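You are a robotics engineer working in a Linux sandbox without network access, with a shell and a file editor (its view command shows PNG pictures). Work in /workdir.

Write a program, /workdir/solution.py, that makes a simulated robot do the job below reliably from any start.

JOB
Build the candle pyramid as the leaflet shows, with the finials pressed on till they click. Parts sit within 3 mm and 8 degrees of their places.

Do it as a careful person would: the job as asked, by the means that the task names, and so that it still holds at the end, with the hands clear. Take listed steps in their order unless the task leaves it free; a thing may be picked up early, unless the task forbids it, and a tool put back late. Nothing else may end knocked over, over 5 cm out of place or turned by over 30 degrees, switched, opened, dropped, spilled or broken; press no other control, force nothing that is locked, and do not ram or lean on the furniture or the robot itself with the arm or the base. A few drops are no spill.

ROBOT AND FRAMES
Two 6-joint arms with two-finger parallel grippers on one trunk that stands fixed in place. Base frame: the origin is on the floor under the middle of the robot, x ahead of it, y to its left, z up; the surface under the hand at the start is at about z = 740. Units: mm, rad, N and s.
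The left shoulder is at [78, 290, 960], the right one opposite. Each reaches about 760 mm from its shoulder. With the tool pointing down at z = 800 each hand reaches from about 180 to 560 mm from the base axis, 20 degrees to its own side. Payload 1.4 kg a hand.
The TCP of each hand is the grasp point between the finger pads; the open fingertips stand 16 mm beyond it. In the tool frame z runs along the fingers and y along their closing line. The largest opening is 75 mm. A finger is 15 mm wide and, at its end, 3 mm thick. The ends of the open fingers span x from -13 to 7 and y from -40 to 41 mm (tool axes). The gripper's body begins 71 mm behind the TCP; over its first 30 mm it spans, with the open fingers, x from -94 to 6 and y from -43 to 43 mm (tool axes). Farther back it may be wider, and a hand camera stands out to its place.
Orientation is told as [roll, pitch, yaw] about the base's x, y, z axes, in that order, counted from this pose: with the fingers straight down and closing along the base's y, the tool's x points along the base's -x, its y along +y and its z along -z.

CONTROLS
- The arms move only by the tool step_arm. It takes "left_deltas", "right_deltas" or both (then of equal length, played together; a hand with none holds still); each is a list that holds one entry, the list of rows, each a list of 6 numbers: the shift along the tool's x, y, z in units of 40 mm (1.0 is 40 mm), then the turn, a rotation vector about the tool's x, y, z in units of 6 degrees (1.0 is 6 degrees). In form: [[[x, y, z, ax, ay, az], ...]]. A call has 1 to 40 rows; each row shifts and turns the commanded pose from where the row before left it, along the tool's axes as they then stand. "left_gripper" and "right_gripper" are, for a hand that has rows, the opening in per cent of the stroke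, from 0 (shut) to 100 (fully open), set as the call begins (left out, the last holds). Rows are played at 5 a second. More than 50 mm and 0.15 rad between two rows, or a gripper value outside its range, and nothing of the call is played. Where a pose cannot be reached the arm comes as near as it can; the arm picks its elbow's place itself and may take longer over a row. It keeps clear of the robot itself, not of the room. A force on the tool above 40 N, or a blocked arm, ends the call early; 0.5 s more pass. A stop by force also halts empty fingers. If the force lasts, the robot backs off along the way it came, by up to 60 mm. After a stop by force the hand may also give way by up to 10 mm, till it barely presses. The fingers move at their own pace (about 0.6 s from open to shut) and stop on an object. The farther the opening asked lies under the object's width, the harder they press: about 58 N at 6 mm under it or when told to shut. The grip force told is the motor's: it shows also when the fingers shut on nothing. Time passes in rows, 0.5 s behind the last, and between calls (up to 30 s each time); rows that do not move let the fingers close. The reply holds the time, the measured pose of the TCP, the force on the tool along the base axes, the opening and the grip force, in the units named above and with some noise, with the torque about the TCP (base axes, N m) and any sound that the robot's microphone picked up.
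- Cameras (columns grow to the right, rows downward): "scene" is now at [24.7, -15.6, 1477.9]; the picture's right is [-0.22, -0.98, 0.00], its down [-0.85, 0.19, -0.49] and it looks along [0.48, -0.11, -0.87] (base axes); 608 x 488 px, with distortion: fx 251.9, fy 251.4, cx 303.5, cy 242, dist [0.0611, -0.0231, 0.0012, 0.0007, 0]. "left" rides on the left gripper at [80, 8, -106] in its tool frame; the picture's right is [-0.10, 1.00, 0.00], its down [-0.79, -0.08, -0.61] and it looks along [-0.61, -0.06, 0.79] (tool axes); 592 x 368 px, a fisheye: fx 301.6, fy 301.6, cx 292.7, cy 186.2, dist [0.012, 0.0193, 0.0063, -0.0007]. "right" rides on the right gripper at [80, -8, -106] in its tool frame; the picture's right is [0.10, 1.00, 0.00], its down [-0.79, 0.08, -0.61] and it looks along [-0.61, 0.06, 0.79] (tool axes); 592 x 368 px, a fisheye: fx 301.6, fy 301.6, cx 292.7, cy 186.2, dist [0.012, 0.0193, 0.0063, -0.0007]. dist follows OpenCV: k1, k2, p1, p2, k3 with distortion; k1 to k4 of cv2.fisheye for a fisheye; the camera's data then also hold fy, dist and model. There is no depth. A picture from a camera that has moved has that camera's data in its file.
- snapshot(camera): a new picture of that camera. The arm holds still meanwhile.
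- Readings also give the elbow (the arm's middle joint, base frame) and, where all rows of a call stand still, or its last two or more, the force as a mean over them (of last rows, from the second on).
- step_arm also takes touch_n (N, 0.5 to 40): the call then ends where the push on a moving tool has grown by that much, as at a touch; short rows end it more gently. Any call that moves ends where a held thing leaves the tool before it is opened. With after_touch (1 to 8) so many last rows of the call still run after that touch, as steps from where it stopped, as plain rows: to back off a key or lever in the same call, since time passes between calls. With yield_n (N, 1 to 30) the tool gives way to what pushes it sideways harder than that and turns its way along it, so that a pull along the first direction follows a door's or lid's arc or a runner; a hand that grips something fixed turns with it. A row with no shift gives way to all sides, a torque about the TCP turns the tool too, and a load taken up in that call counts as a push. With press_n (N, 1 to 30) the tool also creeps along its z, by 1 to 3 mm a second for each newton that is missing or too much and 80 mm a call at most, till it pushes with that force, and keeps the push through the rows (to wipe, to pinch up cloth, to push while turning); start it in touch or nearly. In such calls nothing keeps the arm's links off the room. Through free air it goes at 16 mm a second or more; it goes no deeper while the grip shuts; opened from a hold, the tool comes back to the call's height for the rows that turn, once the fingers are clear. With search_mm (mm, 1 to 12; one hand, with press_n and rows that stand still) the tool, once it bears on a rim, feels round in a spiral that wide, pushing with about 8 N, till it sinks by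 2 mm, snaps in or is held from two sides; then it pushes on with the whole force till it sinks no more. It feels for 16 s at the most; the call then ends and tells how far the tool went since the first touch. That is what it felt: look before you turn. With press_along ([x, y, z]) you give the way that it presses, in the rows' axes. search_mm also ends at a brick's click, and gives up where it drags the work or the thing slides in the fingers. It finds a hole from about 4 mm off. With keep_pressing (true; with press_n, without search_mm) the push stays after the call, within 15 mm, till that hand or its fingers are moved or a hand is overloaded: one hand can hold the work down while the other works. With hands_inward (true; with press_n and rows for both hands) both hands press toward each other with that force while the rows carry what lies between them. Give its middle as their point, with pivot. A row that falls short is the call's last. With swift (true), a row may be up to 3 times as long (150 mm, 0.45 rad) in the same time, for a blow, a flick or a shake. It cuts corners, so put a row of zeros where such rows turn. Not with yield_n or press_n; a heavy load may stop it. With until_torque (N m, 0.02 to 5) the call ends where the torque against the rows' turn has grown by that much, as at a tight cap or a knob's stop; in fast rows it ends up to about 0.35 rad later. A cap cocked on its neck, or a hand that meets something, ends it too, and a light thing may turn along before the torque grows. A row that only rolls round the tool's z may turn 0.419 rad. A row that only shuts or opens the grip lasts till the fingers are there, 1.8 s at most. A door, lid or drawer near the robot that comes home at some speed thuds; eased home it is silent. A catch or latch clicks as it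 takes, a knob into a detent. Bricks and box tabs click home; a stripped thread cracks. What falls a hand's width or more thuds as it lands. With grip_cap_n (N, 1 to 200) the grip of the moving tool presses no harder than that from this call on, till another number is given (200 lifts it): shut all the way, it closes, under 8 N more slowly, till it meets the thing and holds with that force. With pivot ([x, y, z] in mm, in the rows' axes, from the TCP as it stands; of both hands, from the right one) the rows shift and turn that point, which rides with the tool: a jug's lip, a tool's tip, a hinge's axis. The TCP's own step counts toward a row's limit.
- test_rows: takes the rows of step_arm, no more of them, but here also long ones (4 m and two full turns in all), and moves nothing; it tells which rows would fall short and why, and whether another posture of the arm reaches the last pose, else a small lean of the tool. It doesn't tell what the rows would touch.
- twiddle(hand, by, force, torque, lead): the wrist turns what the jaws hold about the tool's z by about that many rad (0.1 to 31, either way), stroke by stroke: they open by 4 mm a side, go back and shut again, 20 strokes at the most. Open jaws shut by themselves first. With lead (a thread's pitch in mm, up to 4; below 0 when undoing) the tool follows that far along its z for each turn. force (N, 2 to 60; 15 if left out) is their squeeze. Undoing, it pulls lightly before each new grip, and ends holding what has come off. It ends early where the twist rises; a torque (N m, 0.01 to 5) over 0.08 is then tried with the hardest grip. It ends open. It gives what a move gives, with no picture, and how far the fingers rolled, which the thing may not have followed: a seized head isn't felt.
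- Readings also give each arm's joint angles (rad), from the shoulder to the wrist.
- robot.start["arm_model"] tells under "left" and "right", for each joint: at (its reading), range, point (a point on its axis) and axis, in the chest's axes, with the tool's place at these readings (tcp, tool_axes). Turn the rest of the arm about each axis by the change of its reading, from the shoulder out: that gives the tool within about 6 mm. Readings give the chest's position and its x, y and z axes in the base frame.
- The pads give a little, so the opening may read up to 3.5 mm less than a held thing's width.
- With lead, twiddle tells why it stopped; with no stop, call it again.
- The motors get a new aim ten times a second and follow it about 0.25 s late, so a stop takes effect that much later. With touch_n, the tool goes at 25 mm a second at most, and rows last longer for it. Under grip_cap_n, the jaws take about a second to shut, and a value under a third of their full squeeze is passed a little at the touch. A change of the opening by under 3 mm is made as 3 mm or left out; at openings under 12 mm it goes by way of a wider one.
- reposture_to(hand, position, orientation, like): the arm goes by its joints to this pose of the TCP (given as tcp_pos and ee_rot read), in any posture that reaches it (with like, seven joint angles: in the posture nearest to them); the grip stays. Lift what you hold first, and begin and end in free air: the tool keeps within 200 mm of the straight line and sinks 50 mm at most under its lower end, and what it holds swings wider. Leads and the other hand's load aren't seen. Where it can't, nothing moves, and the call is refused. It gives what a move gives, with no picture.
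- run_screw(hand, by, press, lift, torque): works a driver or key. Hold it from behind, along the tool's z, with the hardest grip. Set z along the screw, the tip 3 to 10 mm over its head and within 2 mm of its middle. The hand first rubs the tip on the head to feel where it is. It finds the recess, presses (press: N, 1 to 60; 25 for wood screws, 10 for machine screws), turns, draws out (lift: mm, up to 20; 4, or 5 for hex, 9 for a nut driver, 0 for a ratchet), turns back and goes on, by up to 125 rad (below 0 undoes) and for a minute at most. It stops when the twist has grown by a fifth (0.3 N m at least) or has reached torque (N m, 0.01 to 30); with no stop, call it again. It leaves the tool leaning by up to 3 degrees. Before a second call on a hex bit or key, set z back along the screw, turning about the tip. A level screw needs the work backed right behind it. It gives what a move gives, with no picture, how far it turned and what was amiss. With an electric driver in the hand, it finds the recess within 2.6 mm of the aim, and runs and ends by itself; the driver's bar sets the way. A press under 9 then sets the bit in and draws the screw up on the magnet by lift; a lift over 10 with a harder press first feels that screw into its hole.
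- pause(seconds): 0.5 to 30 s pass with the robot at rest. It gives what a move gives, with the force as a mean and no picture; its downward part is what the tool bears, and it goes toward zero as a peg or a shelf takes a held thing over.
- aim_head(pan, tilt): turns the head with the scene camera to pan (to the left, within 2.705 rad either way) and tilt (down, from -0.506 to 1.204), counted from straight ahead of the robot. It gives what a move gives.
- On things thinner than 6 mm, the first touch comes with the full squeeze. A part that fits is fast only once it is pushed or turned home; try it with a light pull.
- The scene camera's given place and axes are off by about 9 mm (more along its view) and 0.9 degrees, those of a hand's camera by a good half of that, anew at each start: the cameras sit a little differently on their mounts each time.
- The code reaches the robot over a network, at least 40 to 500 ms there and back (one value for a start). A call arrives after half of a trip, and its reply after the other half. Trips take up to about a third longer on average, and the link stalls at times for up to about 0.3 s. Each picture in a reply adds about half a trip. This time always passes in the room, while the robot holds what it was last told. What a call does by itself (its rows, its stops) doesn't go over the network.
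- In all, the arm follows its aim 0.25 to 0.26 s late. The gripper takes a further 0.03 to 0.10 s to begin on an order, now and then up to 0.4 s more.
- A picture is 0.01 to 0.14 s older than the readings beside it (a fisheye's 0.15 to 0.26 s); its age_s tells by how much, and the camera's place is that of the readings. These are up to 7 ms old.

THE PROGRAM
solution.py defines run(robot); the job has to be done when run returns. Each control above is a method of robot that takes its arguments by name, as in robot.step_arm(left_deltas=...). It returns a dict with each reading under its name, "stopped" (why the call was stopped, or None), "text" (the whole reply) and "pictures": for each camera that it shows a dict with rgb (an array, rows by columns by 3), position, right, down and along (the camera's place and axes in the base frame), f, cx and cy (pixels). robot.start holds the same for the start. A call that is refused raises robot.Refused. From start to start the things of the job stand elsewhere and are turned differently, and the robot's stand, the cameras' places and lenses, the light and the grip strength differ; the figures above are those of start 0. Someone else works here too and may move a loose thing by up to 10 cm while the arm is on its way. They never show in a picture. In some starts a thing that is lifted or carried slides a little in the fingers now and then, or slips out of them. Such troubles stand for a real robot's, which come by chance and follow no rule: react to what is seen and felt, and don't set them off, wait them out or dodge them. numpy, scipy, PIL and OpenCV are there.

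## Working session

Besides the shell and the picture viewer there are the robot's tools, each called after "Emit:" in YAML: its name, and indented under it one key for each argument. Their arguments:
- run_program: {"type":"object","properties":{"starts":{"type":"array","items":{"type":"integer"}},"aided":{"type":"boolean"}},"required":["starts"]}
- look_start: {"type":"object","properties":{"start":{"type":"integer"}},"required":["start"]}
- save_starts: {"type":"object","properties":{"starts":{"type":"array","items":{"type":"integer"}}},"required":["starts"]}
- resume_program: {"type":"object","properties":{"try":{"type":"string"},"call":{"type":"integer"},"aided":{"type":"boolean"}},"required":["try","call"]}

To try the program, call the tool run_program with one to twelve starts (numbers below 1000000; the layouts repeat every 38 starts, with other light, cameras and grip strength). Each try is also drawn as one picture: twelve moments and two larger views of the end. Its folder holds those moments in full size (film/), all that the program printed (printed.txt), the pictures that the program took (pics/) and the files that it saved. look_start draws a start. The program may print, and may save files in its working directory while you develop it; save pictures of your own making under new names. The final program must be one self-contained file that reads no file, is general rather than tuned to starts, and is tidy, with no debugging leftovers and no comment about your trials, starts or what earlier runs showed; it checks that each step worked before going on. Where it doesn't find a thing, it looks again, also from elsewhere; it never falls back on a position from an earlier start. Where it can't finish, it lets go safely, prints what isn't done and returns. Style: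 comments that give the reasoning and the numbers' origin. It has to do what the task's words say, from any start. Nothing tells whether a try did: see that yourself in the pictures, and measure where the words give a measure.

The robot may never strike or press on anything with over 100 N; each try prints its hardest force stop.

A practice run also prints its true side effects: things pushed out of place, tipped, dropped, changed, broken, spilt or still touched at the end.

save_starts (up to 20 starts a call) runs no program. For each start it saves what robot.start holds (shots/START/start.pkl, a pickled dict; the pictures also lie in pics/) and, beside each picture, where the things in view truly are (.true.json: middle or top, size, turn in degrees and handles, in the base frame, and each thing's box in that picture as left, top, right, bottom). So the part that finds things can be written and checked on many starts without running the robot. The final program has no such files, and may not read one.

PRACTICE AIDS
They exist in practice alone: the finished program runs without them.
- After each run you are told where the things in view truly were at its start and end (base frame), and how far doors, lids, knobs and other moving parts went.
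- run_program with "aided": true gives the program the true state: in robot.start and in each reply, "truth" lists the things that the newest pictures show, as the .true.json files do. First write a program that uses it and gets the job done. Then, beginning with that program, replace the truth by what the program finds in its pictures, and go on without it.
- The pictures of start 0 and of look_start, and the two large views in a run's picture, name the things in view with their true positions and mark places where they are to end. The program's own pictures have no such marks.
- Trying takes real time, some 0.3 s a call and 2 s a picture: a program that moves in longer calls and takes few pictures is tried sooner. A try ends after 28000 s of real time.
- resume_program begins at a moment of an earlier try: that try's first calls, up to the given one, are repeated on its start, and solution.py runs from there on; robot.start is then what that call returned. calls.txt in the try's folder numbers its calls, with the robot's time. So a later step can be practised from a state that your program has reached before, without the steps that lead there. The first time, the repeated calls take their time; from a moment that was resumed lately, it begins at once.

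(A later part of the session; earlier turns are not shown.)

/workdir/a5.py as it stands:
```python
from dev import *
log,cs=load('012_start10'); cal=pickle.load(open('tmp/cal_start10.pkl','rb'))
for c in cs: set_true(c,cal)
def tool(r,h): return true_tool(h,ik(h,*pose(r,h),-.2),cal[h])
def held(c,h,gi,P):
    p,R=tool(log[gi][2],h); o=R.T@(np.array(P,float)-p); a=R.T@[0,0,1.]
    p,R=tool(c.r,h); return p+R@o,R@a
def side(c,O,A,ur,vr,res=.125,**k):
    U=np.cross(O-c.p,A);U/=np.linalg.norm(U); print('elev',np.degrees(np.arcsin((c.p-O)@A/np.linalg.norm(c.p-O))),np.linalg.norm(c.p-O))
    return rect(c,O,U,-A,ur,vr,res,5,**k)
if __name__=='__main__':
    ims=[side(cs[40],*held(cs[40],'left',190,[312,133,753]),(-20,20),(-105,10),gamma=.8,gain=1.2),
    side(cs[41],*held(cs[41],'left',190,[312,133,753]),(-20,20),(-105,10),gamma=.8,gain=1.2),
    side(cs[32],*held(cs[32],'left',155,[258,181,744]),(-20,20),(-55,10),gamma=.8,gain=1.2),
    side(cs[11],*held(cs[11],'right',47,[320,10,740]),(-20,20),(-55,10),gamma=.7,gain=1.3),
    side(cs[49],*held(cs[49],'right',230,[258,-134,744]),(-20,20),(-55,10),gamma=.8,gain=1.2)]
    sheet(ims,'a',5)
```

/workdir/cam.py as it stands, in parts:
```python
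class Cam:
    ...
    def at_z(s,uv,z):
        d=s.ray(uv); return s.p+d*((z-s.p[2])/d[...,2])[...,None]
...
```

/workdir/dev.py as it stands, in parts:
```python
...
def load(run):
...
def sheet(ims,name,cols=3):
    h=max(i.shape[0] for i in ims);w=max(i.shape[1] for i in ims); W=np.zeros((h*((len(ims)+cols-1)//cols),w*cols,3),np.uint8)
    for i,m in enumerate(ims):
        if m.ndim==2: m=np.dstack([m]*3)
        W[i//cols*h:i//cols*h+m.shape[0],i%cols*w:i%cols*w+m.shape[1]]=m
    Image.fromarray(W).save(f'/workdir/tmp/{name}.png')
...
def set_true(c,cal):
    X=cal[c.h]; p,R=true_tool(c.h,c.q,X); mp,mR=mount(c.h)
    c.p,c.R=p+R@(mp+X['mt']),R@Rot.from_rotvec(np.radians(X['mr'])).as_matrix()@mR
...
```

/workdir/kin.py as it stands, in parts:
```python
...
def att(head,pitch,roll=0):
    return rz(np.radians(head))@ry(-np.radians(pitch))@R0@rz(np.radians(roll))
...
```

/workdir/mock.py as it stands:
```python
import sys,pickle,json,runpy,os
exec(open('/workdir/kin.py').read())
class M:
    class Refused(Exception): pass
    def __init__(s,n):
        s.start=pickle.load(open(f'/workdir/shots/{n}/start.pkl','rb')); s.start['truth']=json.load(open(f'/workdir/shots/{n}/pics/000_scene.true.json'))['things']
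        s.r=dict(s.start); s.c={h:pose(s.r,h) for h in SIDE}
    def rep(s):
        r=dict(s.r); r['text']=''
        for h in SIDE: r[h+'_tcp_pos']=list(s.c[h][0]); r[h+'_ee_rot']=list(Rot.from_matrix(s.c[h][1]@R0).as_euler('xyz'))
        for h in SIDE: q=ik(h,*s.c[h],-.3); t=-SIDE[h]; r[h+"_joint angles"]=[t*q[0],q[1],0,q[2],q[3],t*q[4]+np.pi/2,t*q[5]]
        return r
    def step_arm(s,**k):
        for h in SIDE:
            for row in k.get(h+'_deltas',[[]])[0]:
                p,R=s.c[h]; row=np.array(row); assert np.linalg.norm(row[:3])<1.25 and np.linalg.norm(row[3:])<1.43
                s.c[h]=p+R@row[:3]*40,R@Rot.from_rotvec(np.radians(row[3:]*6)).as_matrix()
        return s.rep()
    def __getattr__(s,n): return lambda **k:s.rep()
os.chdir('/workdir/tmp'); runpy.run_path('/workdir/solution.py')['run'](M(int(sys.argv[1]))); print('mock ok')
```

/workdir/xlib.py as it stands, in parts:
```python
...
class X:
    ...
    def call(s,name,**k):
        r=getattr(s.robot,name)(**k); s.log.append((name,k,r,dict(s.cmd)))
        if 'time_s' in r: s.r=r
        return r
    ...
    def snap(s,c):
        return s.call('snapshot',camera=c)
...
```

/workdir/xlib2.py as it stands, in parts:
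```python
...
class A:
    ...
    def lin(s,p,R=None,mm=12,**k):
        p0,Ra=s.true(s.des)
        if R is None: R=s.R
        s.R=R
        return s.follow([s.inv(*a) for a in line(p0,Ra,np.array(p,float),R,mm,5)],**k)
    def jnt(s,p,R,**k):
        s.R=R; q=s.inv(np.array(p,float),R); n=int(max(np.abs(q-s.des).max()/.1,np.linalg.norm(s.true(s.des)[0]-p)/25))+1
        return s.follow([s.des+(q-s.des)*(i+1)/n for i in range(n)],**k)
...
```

```bash
cd /workdir && head -25 runs/015_start10/printed.txt | cut -c1-150; grep -n "sound\|click" -r runs/*/printed.txt | head -3; python3 - <<'E'
import pickle
s=pickle.load(open('/workdir/shots/10/start.pkl','rb')); print(list(s))
E
```

```text
1 2.4 r [443.8 -74.7 965.4] err [-1.1 -2.7 -0.6] [-2 -6 12 -1  5 -4] [-12.4, -6.2, -4.5] 40.0  
2 6.3 r [446.9 -70.1 817.6] err [2.  1.9 1.7] [  2   2 -11   3   3   0] [1.7, -0.1, 3.5] 40.0  
3 8.8 r [445.8 -70.6 791.1] err [0.8 1.5 0.2] [ 3 -2  3 -9  3  0] [0.5, 0.5, 3.8] 40.0  
4 10.9 r [442.4 -72.6 777.2] err [-2.5 -0.6  1.3] [ 3 -4  0 12  3  0] [-1.1, -1.0, 4.3] 40.0  
5 12.4 r [442.6 -72.  777.8] err [-0.8  0.4  1.1] [ 1 -3  0  4 -1  0] [1.5, 0.2, 0.6] 20.5  
6 15.1 r [441.3 -71.6 776.5] err [-2.1  0.8 -0.2] [ 0  2  0  5 -4  0] [3.4, 1.5, 6.7] 20.5  
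  F 4 [-1.63 41.44 26.06 34.31  0.63 -0.1 ] [0.02, 0.15, -0.05]
7 17.8 r [440.9 -71.6 775.7] err [-2.5  0.8 -1. ] [ 1  4  1  4 -5  0] [0.6, 0.6, 11.0] 20.5  
  F 8 [-2.21 61.16 37.71 46.37 -0.25  0.34] [0.0, 0.06, 0.0]
8 20.5 r [440.4 -72.1 774.9] err [-3.1  0.2 -1.8] [ 0  5  1  5 -6  0] [-0.7, 1.4, 14.6] 20.5  
  F 12 [-1.19 81.08 49.28 56.75  0.02  0.19] [0.03, 0.01, -0.05]
9 23.2 r [439.4 -72.8 774.3] err [-4.1 -0.4 -2.4] [ 0  6  3  7 -6 -1] [0.0, -0.1, 18.5] 20.5  
  F 16 [ -1.1  101.79  60.05  66.01  -0.87   0.85] [0.03, 0.04, -0.04]
10 25.9 r [437.8 -73.7 773. ] err [-5.6 -1.3 -3.7] [ 0  7  6  9 -6  0] [0.3, 0.4, 21.1] 20.5  
  F 20 [ -1.27 121.54  69.45  75.51  -2.14   0.8 ] [-0.06, 0.02, -0.06]
11 28.6 r [435.9 -73.9 771.4] err [-7.5 -1.6 -5.3] [ 1  9 10  9 -7  0] [2.2, 1.6, 25.0] 20.5  
  F 25 [ -2.46 146.56  80.97  89.8   -2.16   0.72] [0.01, 0.01, -0.06]
12 31.3 r [433.9 -75.1 766.6] err [ -9.5  -2.7 -10. ] [ 1 20 10  9 -8  0] [2.3, 2.0, 30.1] 20.5  
  F 30 [ -2.45 161.72  95.99 104.09  -3.01   0.95] [-0.01, -0.08, -0.06]
13 34.0 r [439.6 -72.7 774.2] err [-3.9 -0.3 -2.5] [-1  6  2  7 -7  0] [-1.4, -0.4, 18.9] 20.5  
  F 15 [-0.75 96.05 57.43 63.62 -0.15  0.22] [0.04, -0.16, -0.09]
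14 36.7 r [442.8 -72.1 777.7] err [-0.6  0.2  1. ] [-3 -1  0  3 -5 -1] [2.9, 2.7, 1.4] 20.5  
  F 0 [ 1.26 -0.27  0.18  0.32  2.19  0.31] [-0.12, -0.08, -0.03]
   truth base [445.0, 10.0, 755.0] 0 -90.0 [740.0, 771.0]
16 38.4 r [443.1 -72.5 777.7] err [-0.4 -0.2  1. ] [ 0 -2  0  4 -1 -1] [2.6, 2.7, 1.1] 39.6  
['stopped', 'text', 'time_s', 'left_tcp_pos', 'left_ee_rot', 'left_wrist_force', 'left_ft_torque', 'left_opening', 'left_finger_force', 'left_joint angles', 'left_elbow', 'right_tcp_pos', 'right_ee_rot', 'right_wrist_force', 'right_ft_torque', 'right_opening', 'right_finger_force', 'right_joint angles', 'right_elbow', 'chest position', 'chest axes', 'head pan, tilt', 'pictures', 'arm_model']
```

```bash
cd /workdir && cat > a6.py <<'E'
from a5 import *
print(cs[31].at_z(np.array([591,367])-np.array([(147,317),(460,278),(483,260)]),748))
print(cs[45].at_z(np.array([591,367])-np.array([(1348-1184,1368-1104)]),748))
E
python3 a6.py; cat > exp.py <<'E'
def main(x):
    cal=pickle.load(open('/workdir/tmp/cal_start10.pkl','rb')); snap=x.snap
    L,R=A(x,'left',cal),A(x,'right',cal); L.quiet=R.quiet=True
    def view(a,P,head,pitch,dist,ang=20):
        Rr=att(head,pitch); an=np.radians(ang); p=np.array(P)-Rr@(np.array([80,0,-106])+dist*np.array([-np.sin(an),0,np.cos(an)]))
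        up=np.r_[p[:2],max(p[2],975)]
        a.jnt(up,Rr);a.lin(p,mm=20); x.call('pause',seconds=.5); snap(a.h);a.lin(up,mm=25)
    view(L,[312,133,872],-15,58,85,26)
    view(L,[480,217,765],-20,42,150,12)
    view(L,[480,217,765],-20,10,190,17)
    L.jnt([330,300,1030],att(-20,40))
    view(R,[320,10,768],85,50,100,22)
    view(R,[445,-70,755],50,52,120,15)
    view(R,[366,-201,755],20,48,120,14)
    view(R,[518,-202,752],20,48,140,14)
    view(R,[258,-134,888],50,58,85,26)
    view(R,[552,105,748],42,45,120,12)
    view(R,[552,105,748],42,40,130,10)
E
cat kin.py xlib.py xlib2.py exp.py > solution.py; python3 mock.py 10 | tail -1
```

```text
[[ 576.3    53.38  748.  ]
 [ 278.49 -212.39  748.  ]
 [ 252.59 -260.06  748.  ]]
[[204.57  -0.26 748.  ]]Traceback (most recent call last):
  File "/workdir/mock.py", line 20, in <module>
    os.chdir('/workdir/tmp'); runpy.run_path('/workdir/solution.py')['run'](M(int(sys.argv[1]))); print('mock ok')
                              ~~~~~~~~~~~~~~~~~~~~~~~~~~~~~~~~~~~~~~~~~~~~~^^^^^^^^^^^^^^^^^^^^^
  File "/workdir/solution.py", line 91, in run
    try: main(x)
         ~~~~^^^
  File "/workdir/solution.py", line 162, in main
    view(R,[552,105,748],42,45,120,12)
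    ~~~~^^^^^^^^^^^^^^^^^^^^^^^^^^^^^^
  File "/workdir/solution.py", line 152, in view
    a.jnt(up,Rr);a.lin(p,mm=20); x.call('pause',seconds=.5); snap(a.h);a.lin(up,mm=25)
    ~~~~~^^^^^^^
  File "/workdir/solution.py", line 135, in jnt
    s.R=R; q=s.inv(np.array(p,float),R); n=int(max(np.abs(q-s.des).max()/.1,np.linalg.norm(s.true(s.des)[0]-p)/25))+1
             ~~~~~^^^^^^^^^^^^^^^^^^^^^
  File "/workdir/solution.py", line 111, in inv
    X=s.X;q=ik(s.h,p-X['sh'],R,-.1); assert q is not None,(p,R)
                                            ^^^^^^^^^^^^^
AssertionError: (array([574.95, 125.66, 975.  ]), array([[-0.53, -0.67,  0.53],
       [-0.47,  0.74,  0.47],
       [-0.71,  0.  , -0.71]]))
```

```bash
cd /workdir && python3 - <<'E'
s=open('exp.py').read()
s=s[:s.index("    view(R,[552")]+"""    view(R,[278,-212,748],0,0,135,25)
    view(R,[253,-260,748],60,10,125,25)
    view(R,[265,-236,748],0,45,100,20)
    view(R,[265,-236,748],90,45,100,20)
    view(R,[265,-236,748],-45,40,110,20)
"""
open('exp.py','w').write(s)
E
cat kin.py xlib.py xlib2.py exp.py > solution.py; python3 mock.py 10 2>&1| tail -4
```

```text
mock ok
```

Emit:
run_program:
  starts: [10]
  aided: true

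```text
start 10: the program ran to its end; ended at 145 s after 66 calls; force stops 0; side effects: none; picture: runs/016_start10/film.png
truly, at the start (base frame, mm): pyramid base middle [445.0, 10.0, 755.0], turned -90.0 degrees; maple turntable middle [366.0, -201.0, 753.0], turned -82.0 degrees; cherry crown middle [518.0, -202.0, 752.0], turned -105.0 degrees; fan shaft middle [258.0, -134.0, 825.0], turned -90.0 degrees; vane wheel middle [480.0, 217.0, 763.0], turned -175.0 degrees; maple pillar middle [312.0, 277.0, 822.0], turned -90.0 degrees; turned tree middle [203.0, 185.0, 767.0], turned -162.0 degrees; red candle middle [258.0, 277.0, 780.0], turned -90.0 degrees; maple pillar middle [312.0, 229.0, 822.0], turned -90.0 degrees; turned tree middle [201.0, -294.0, 767.0], turned 13.0 degrees; red candle middle [258.0, 229.0, 780.0], turned -90.0 degrees; maple pillar middle [312.0, 181.0, 822.0], turned -90.0 degrees; turned tree middle [320.0, 10.0, 767.0], turned -176.0 degrees; red candle middle [258.0, 181.0, 780.0], turned -90.0 degrees; maple pillar middle [312.0, 133.0, 822.0], turned -90.0 degrees; turned tree middle [299.0, -118.0, 767.0], turned -137.0 degrees
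truly, at the end (base frame, mm): pyramid base middle [445.0, 10.0, 755.0], turned -90.0 degrees; maple turntable middle [382.0, -260.0, 753.0], turned -83.0 degrees; cherry crown middle [518.0, -202.0, 752.0], turned -105.0 degrees; fan shaft middle [381.0, -209.0, 746.0], turned -64.0 degrees; vane wheel middle [480.0, 217.0, 763.0], turned -175.0 degrees; maple pillar middle [312.0, 277.0, 822.0], turned -90.0 degrees; turned tree middle [203.0, 185.0, 767.0], turned -162.0 degrees; red candle middle [258.0, 277.0, 780.0], turned -90.0 degrees; maple pillar middle [312.0, 229.0, 822.0], turned -90.0 degrees; turned tree middle [201.0, -294.0, 767.0], turned 13.0 degrees; red candle middle [258.0, 229.0, 780.0], turned -90.0 degrees; maple pillar middle [312.0, 181.0, 822.0], turned -90.0 degrees; turned tree middle [320.0, 10.0, 767.0], turned -176.0 degrees; red candle middle [258.0, 181.0, 780.0], turned -90.0 degrees; maple pillar middle [312.0, 133.0, 822.0], turned -90.0 degrees; turned tree middle [439.0, -217.0, 749.0], turned -8.0 degrees
```

```bash
cd /workdir && cat > a6.py <<'E'
from dev import *
log,cs=load('016_start10')
g=lambda c:(np.clip((c.rgb[::-1,::-1]/255.)**.7*1.2,0,1)*255).astype(np.uint8)
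sheet([g(c)[88:,120:480] for c in cs],'a',5)
E
python3 a6.py
```

```text
(no output)
```

View /workdir/tmp/a.png

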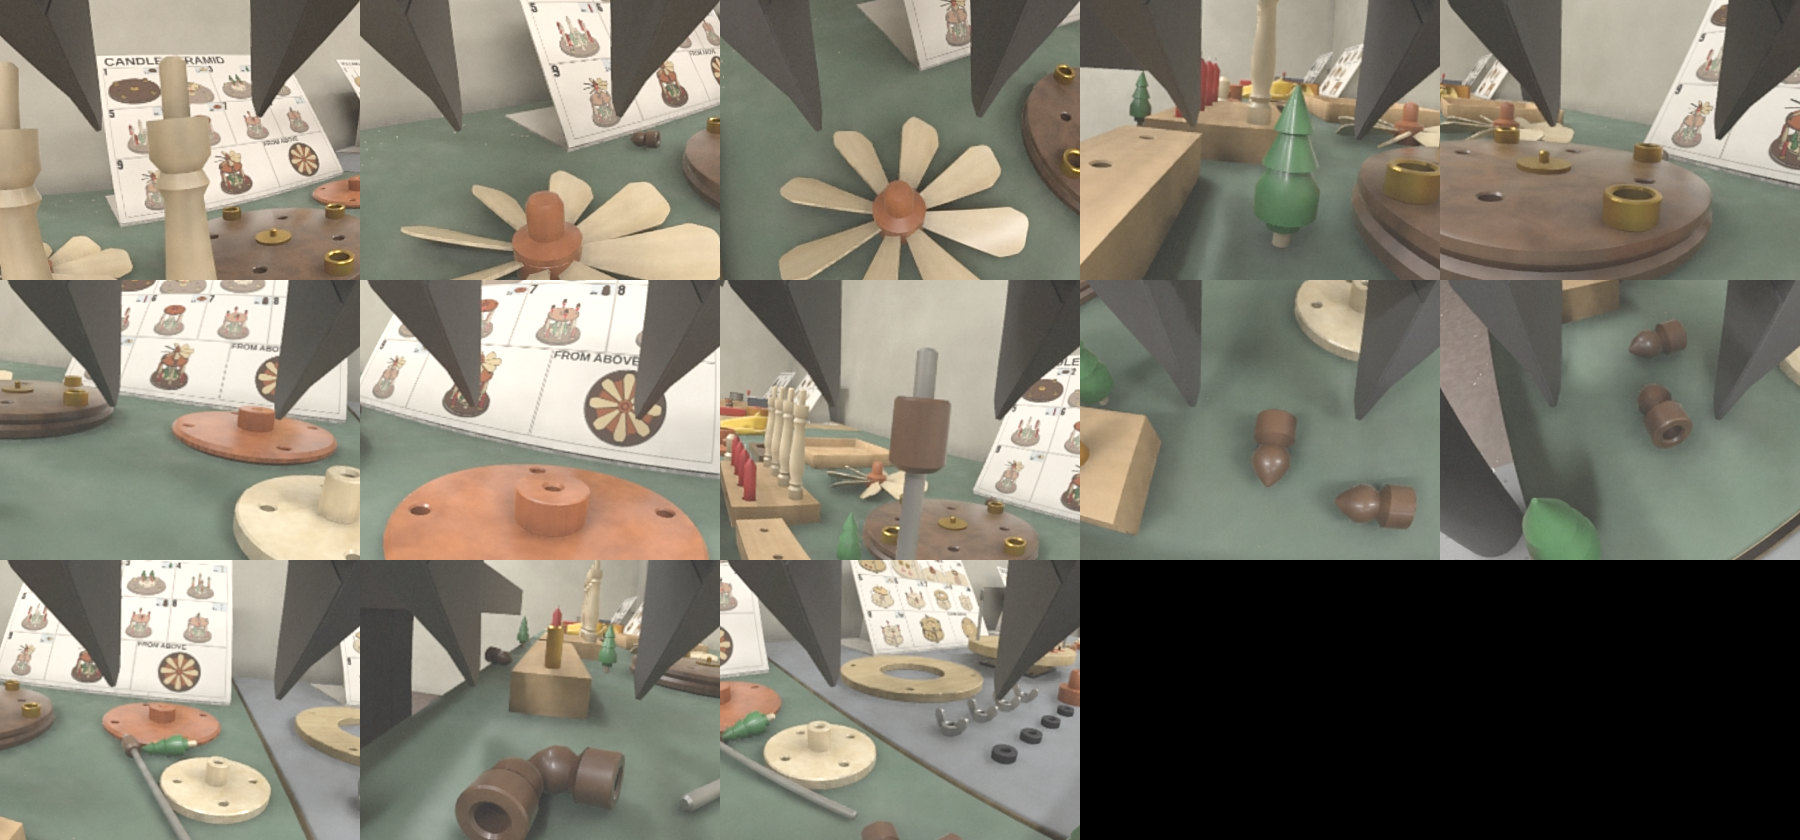

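```bash
cd /workdir && cat > a6.py <<'E'
from a5 import *
log2,c2=load('016_start10')
for c in c2: set_true(c,cal)
Z=np.array([0,0,1.]);k=dict(gamma=.7,gain=1.2)
f=c2[8].at_z(np.array([591,367])-np.array([(1416-1080+120,508-280+88),(1336-1080+120,497-280+88)]),748); print(f); a=(f[1]-f[0])/np.linalg.norm(f[1]-f[0])
S=lambda c,P,ur,vr,res=.1:side(c,np.array(P,float),Z,ur,vr,res,**k)
sheet([S(c2[0],[312,133,753],(-20,20),(-145,-80)),S(c2[3],[320,10,740],(-20,20),(-60,5)),S(c2[7],[258,-134,744],(-20,20),(-168,-115)),side(c2[8],f[0],a,(-20,20),(-40,5),.1,**k),
 S(c2[1],[480,217,740],(-20,20),(-55,5)),side(cs[26],*held(cs[26],'left',119,[480,217,740]),(-20,20),(-50,15),.1,**k),S(cs[30],[258,181,744],(-20,20),(-80,-20)),S(c2[6],[518,-202,740],(-20,20),(-40,5))],'a',4)
E
python3 a6.py
```

```text
[[ 256.14 -274.18  748.  ]
 [ 261.2  -238.41  748.  ]]
elev 54.80568838897748 150.99067978191815
elev 31.38515946473231 110.58103010459523
elev 61.17854599131141 172.25928402565498
elev 25.14876019904214 139.76759840105402
elev 42.993606146401305 166.44945999339816
elev -12.686714176630964 224.4241369205897
elev 52.80292917467969 175.04949686353117
elev 33.71870744438832 144.2102327455796
```

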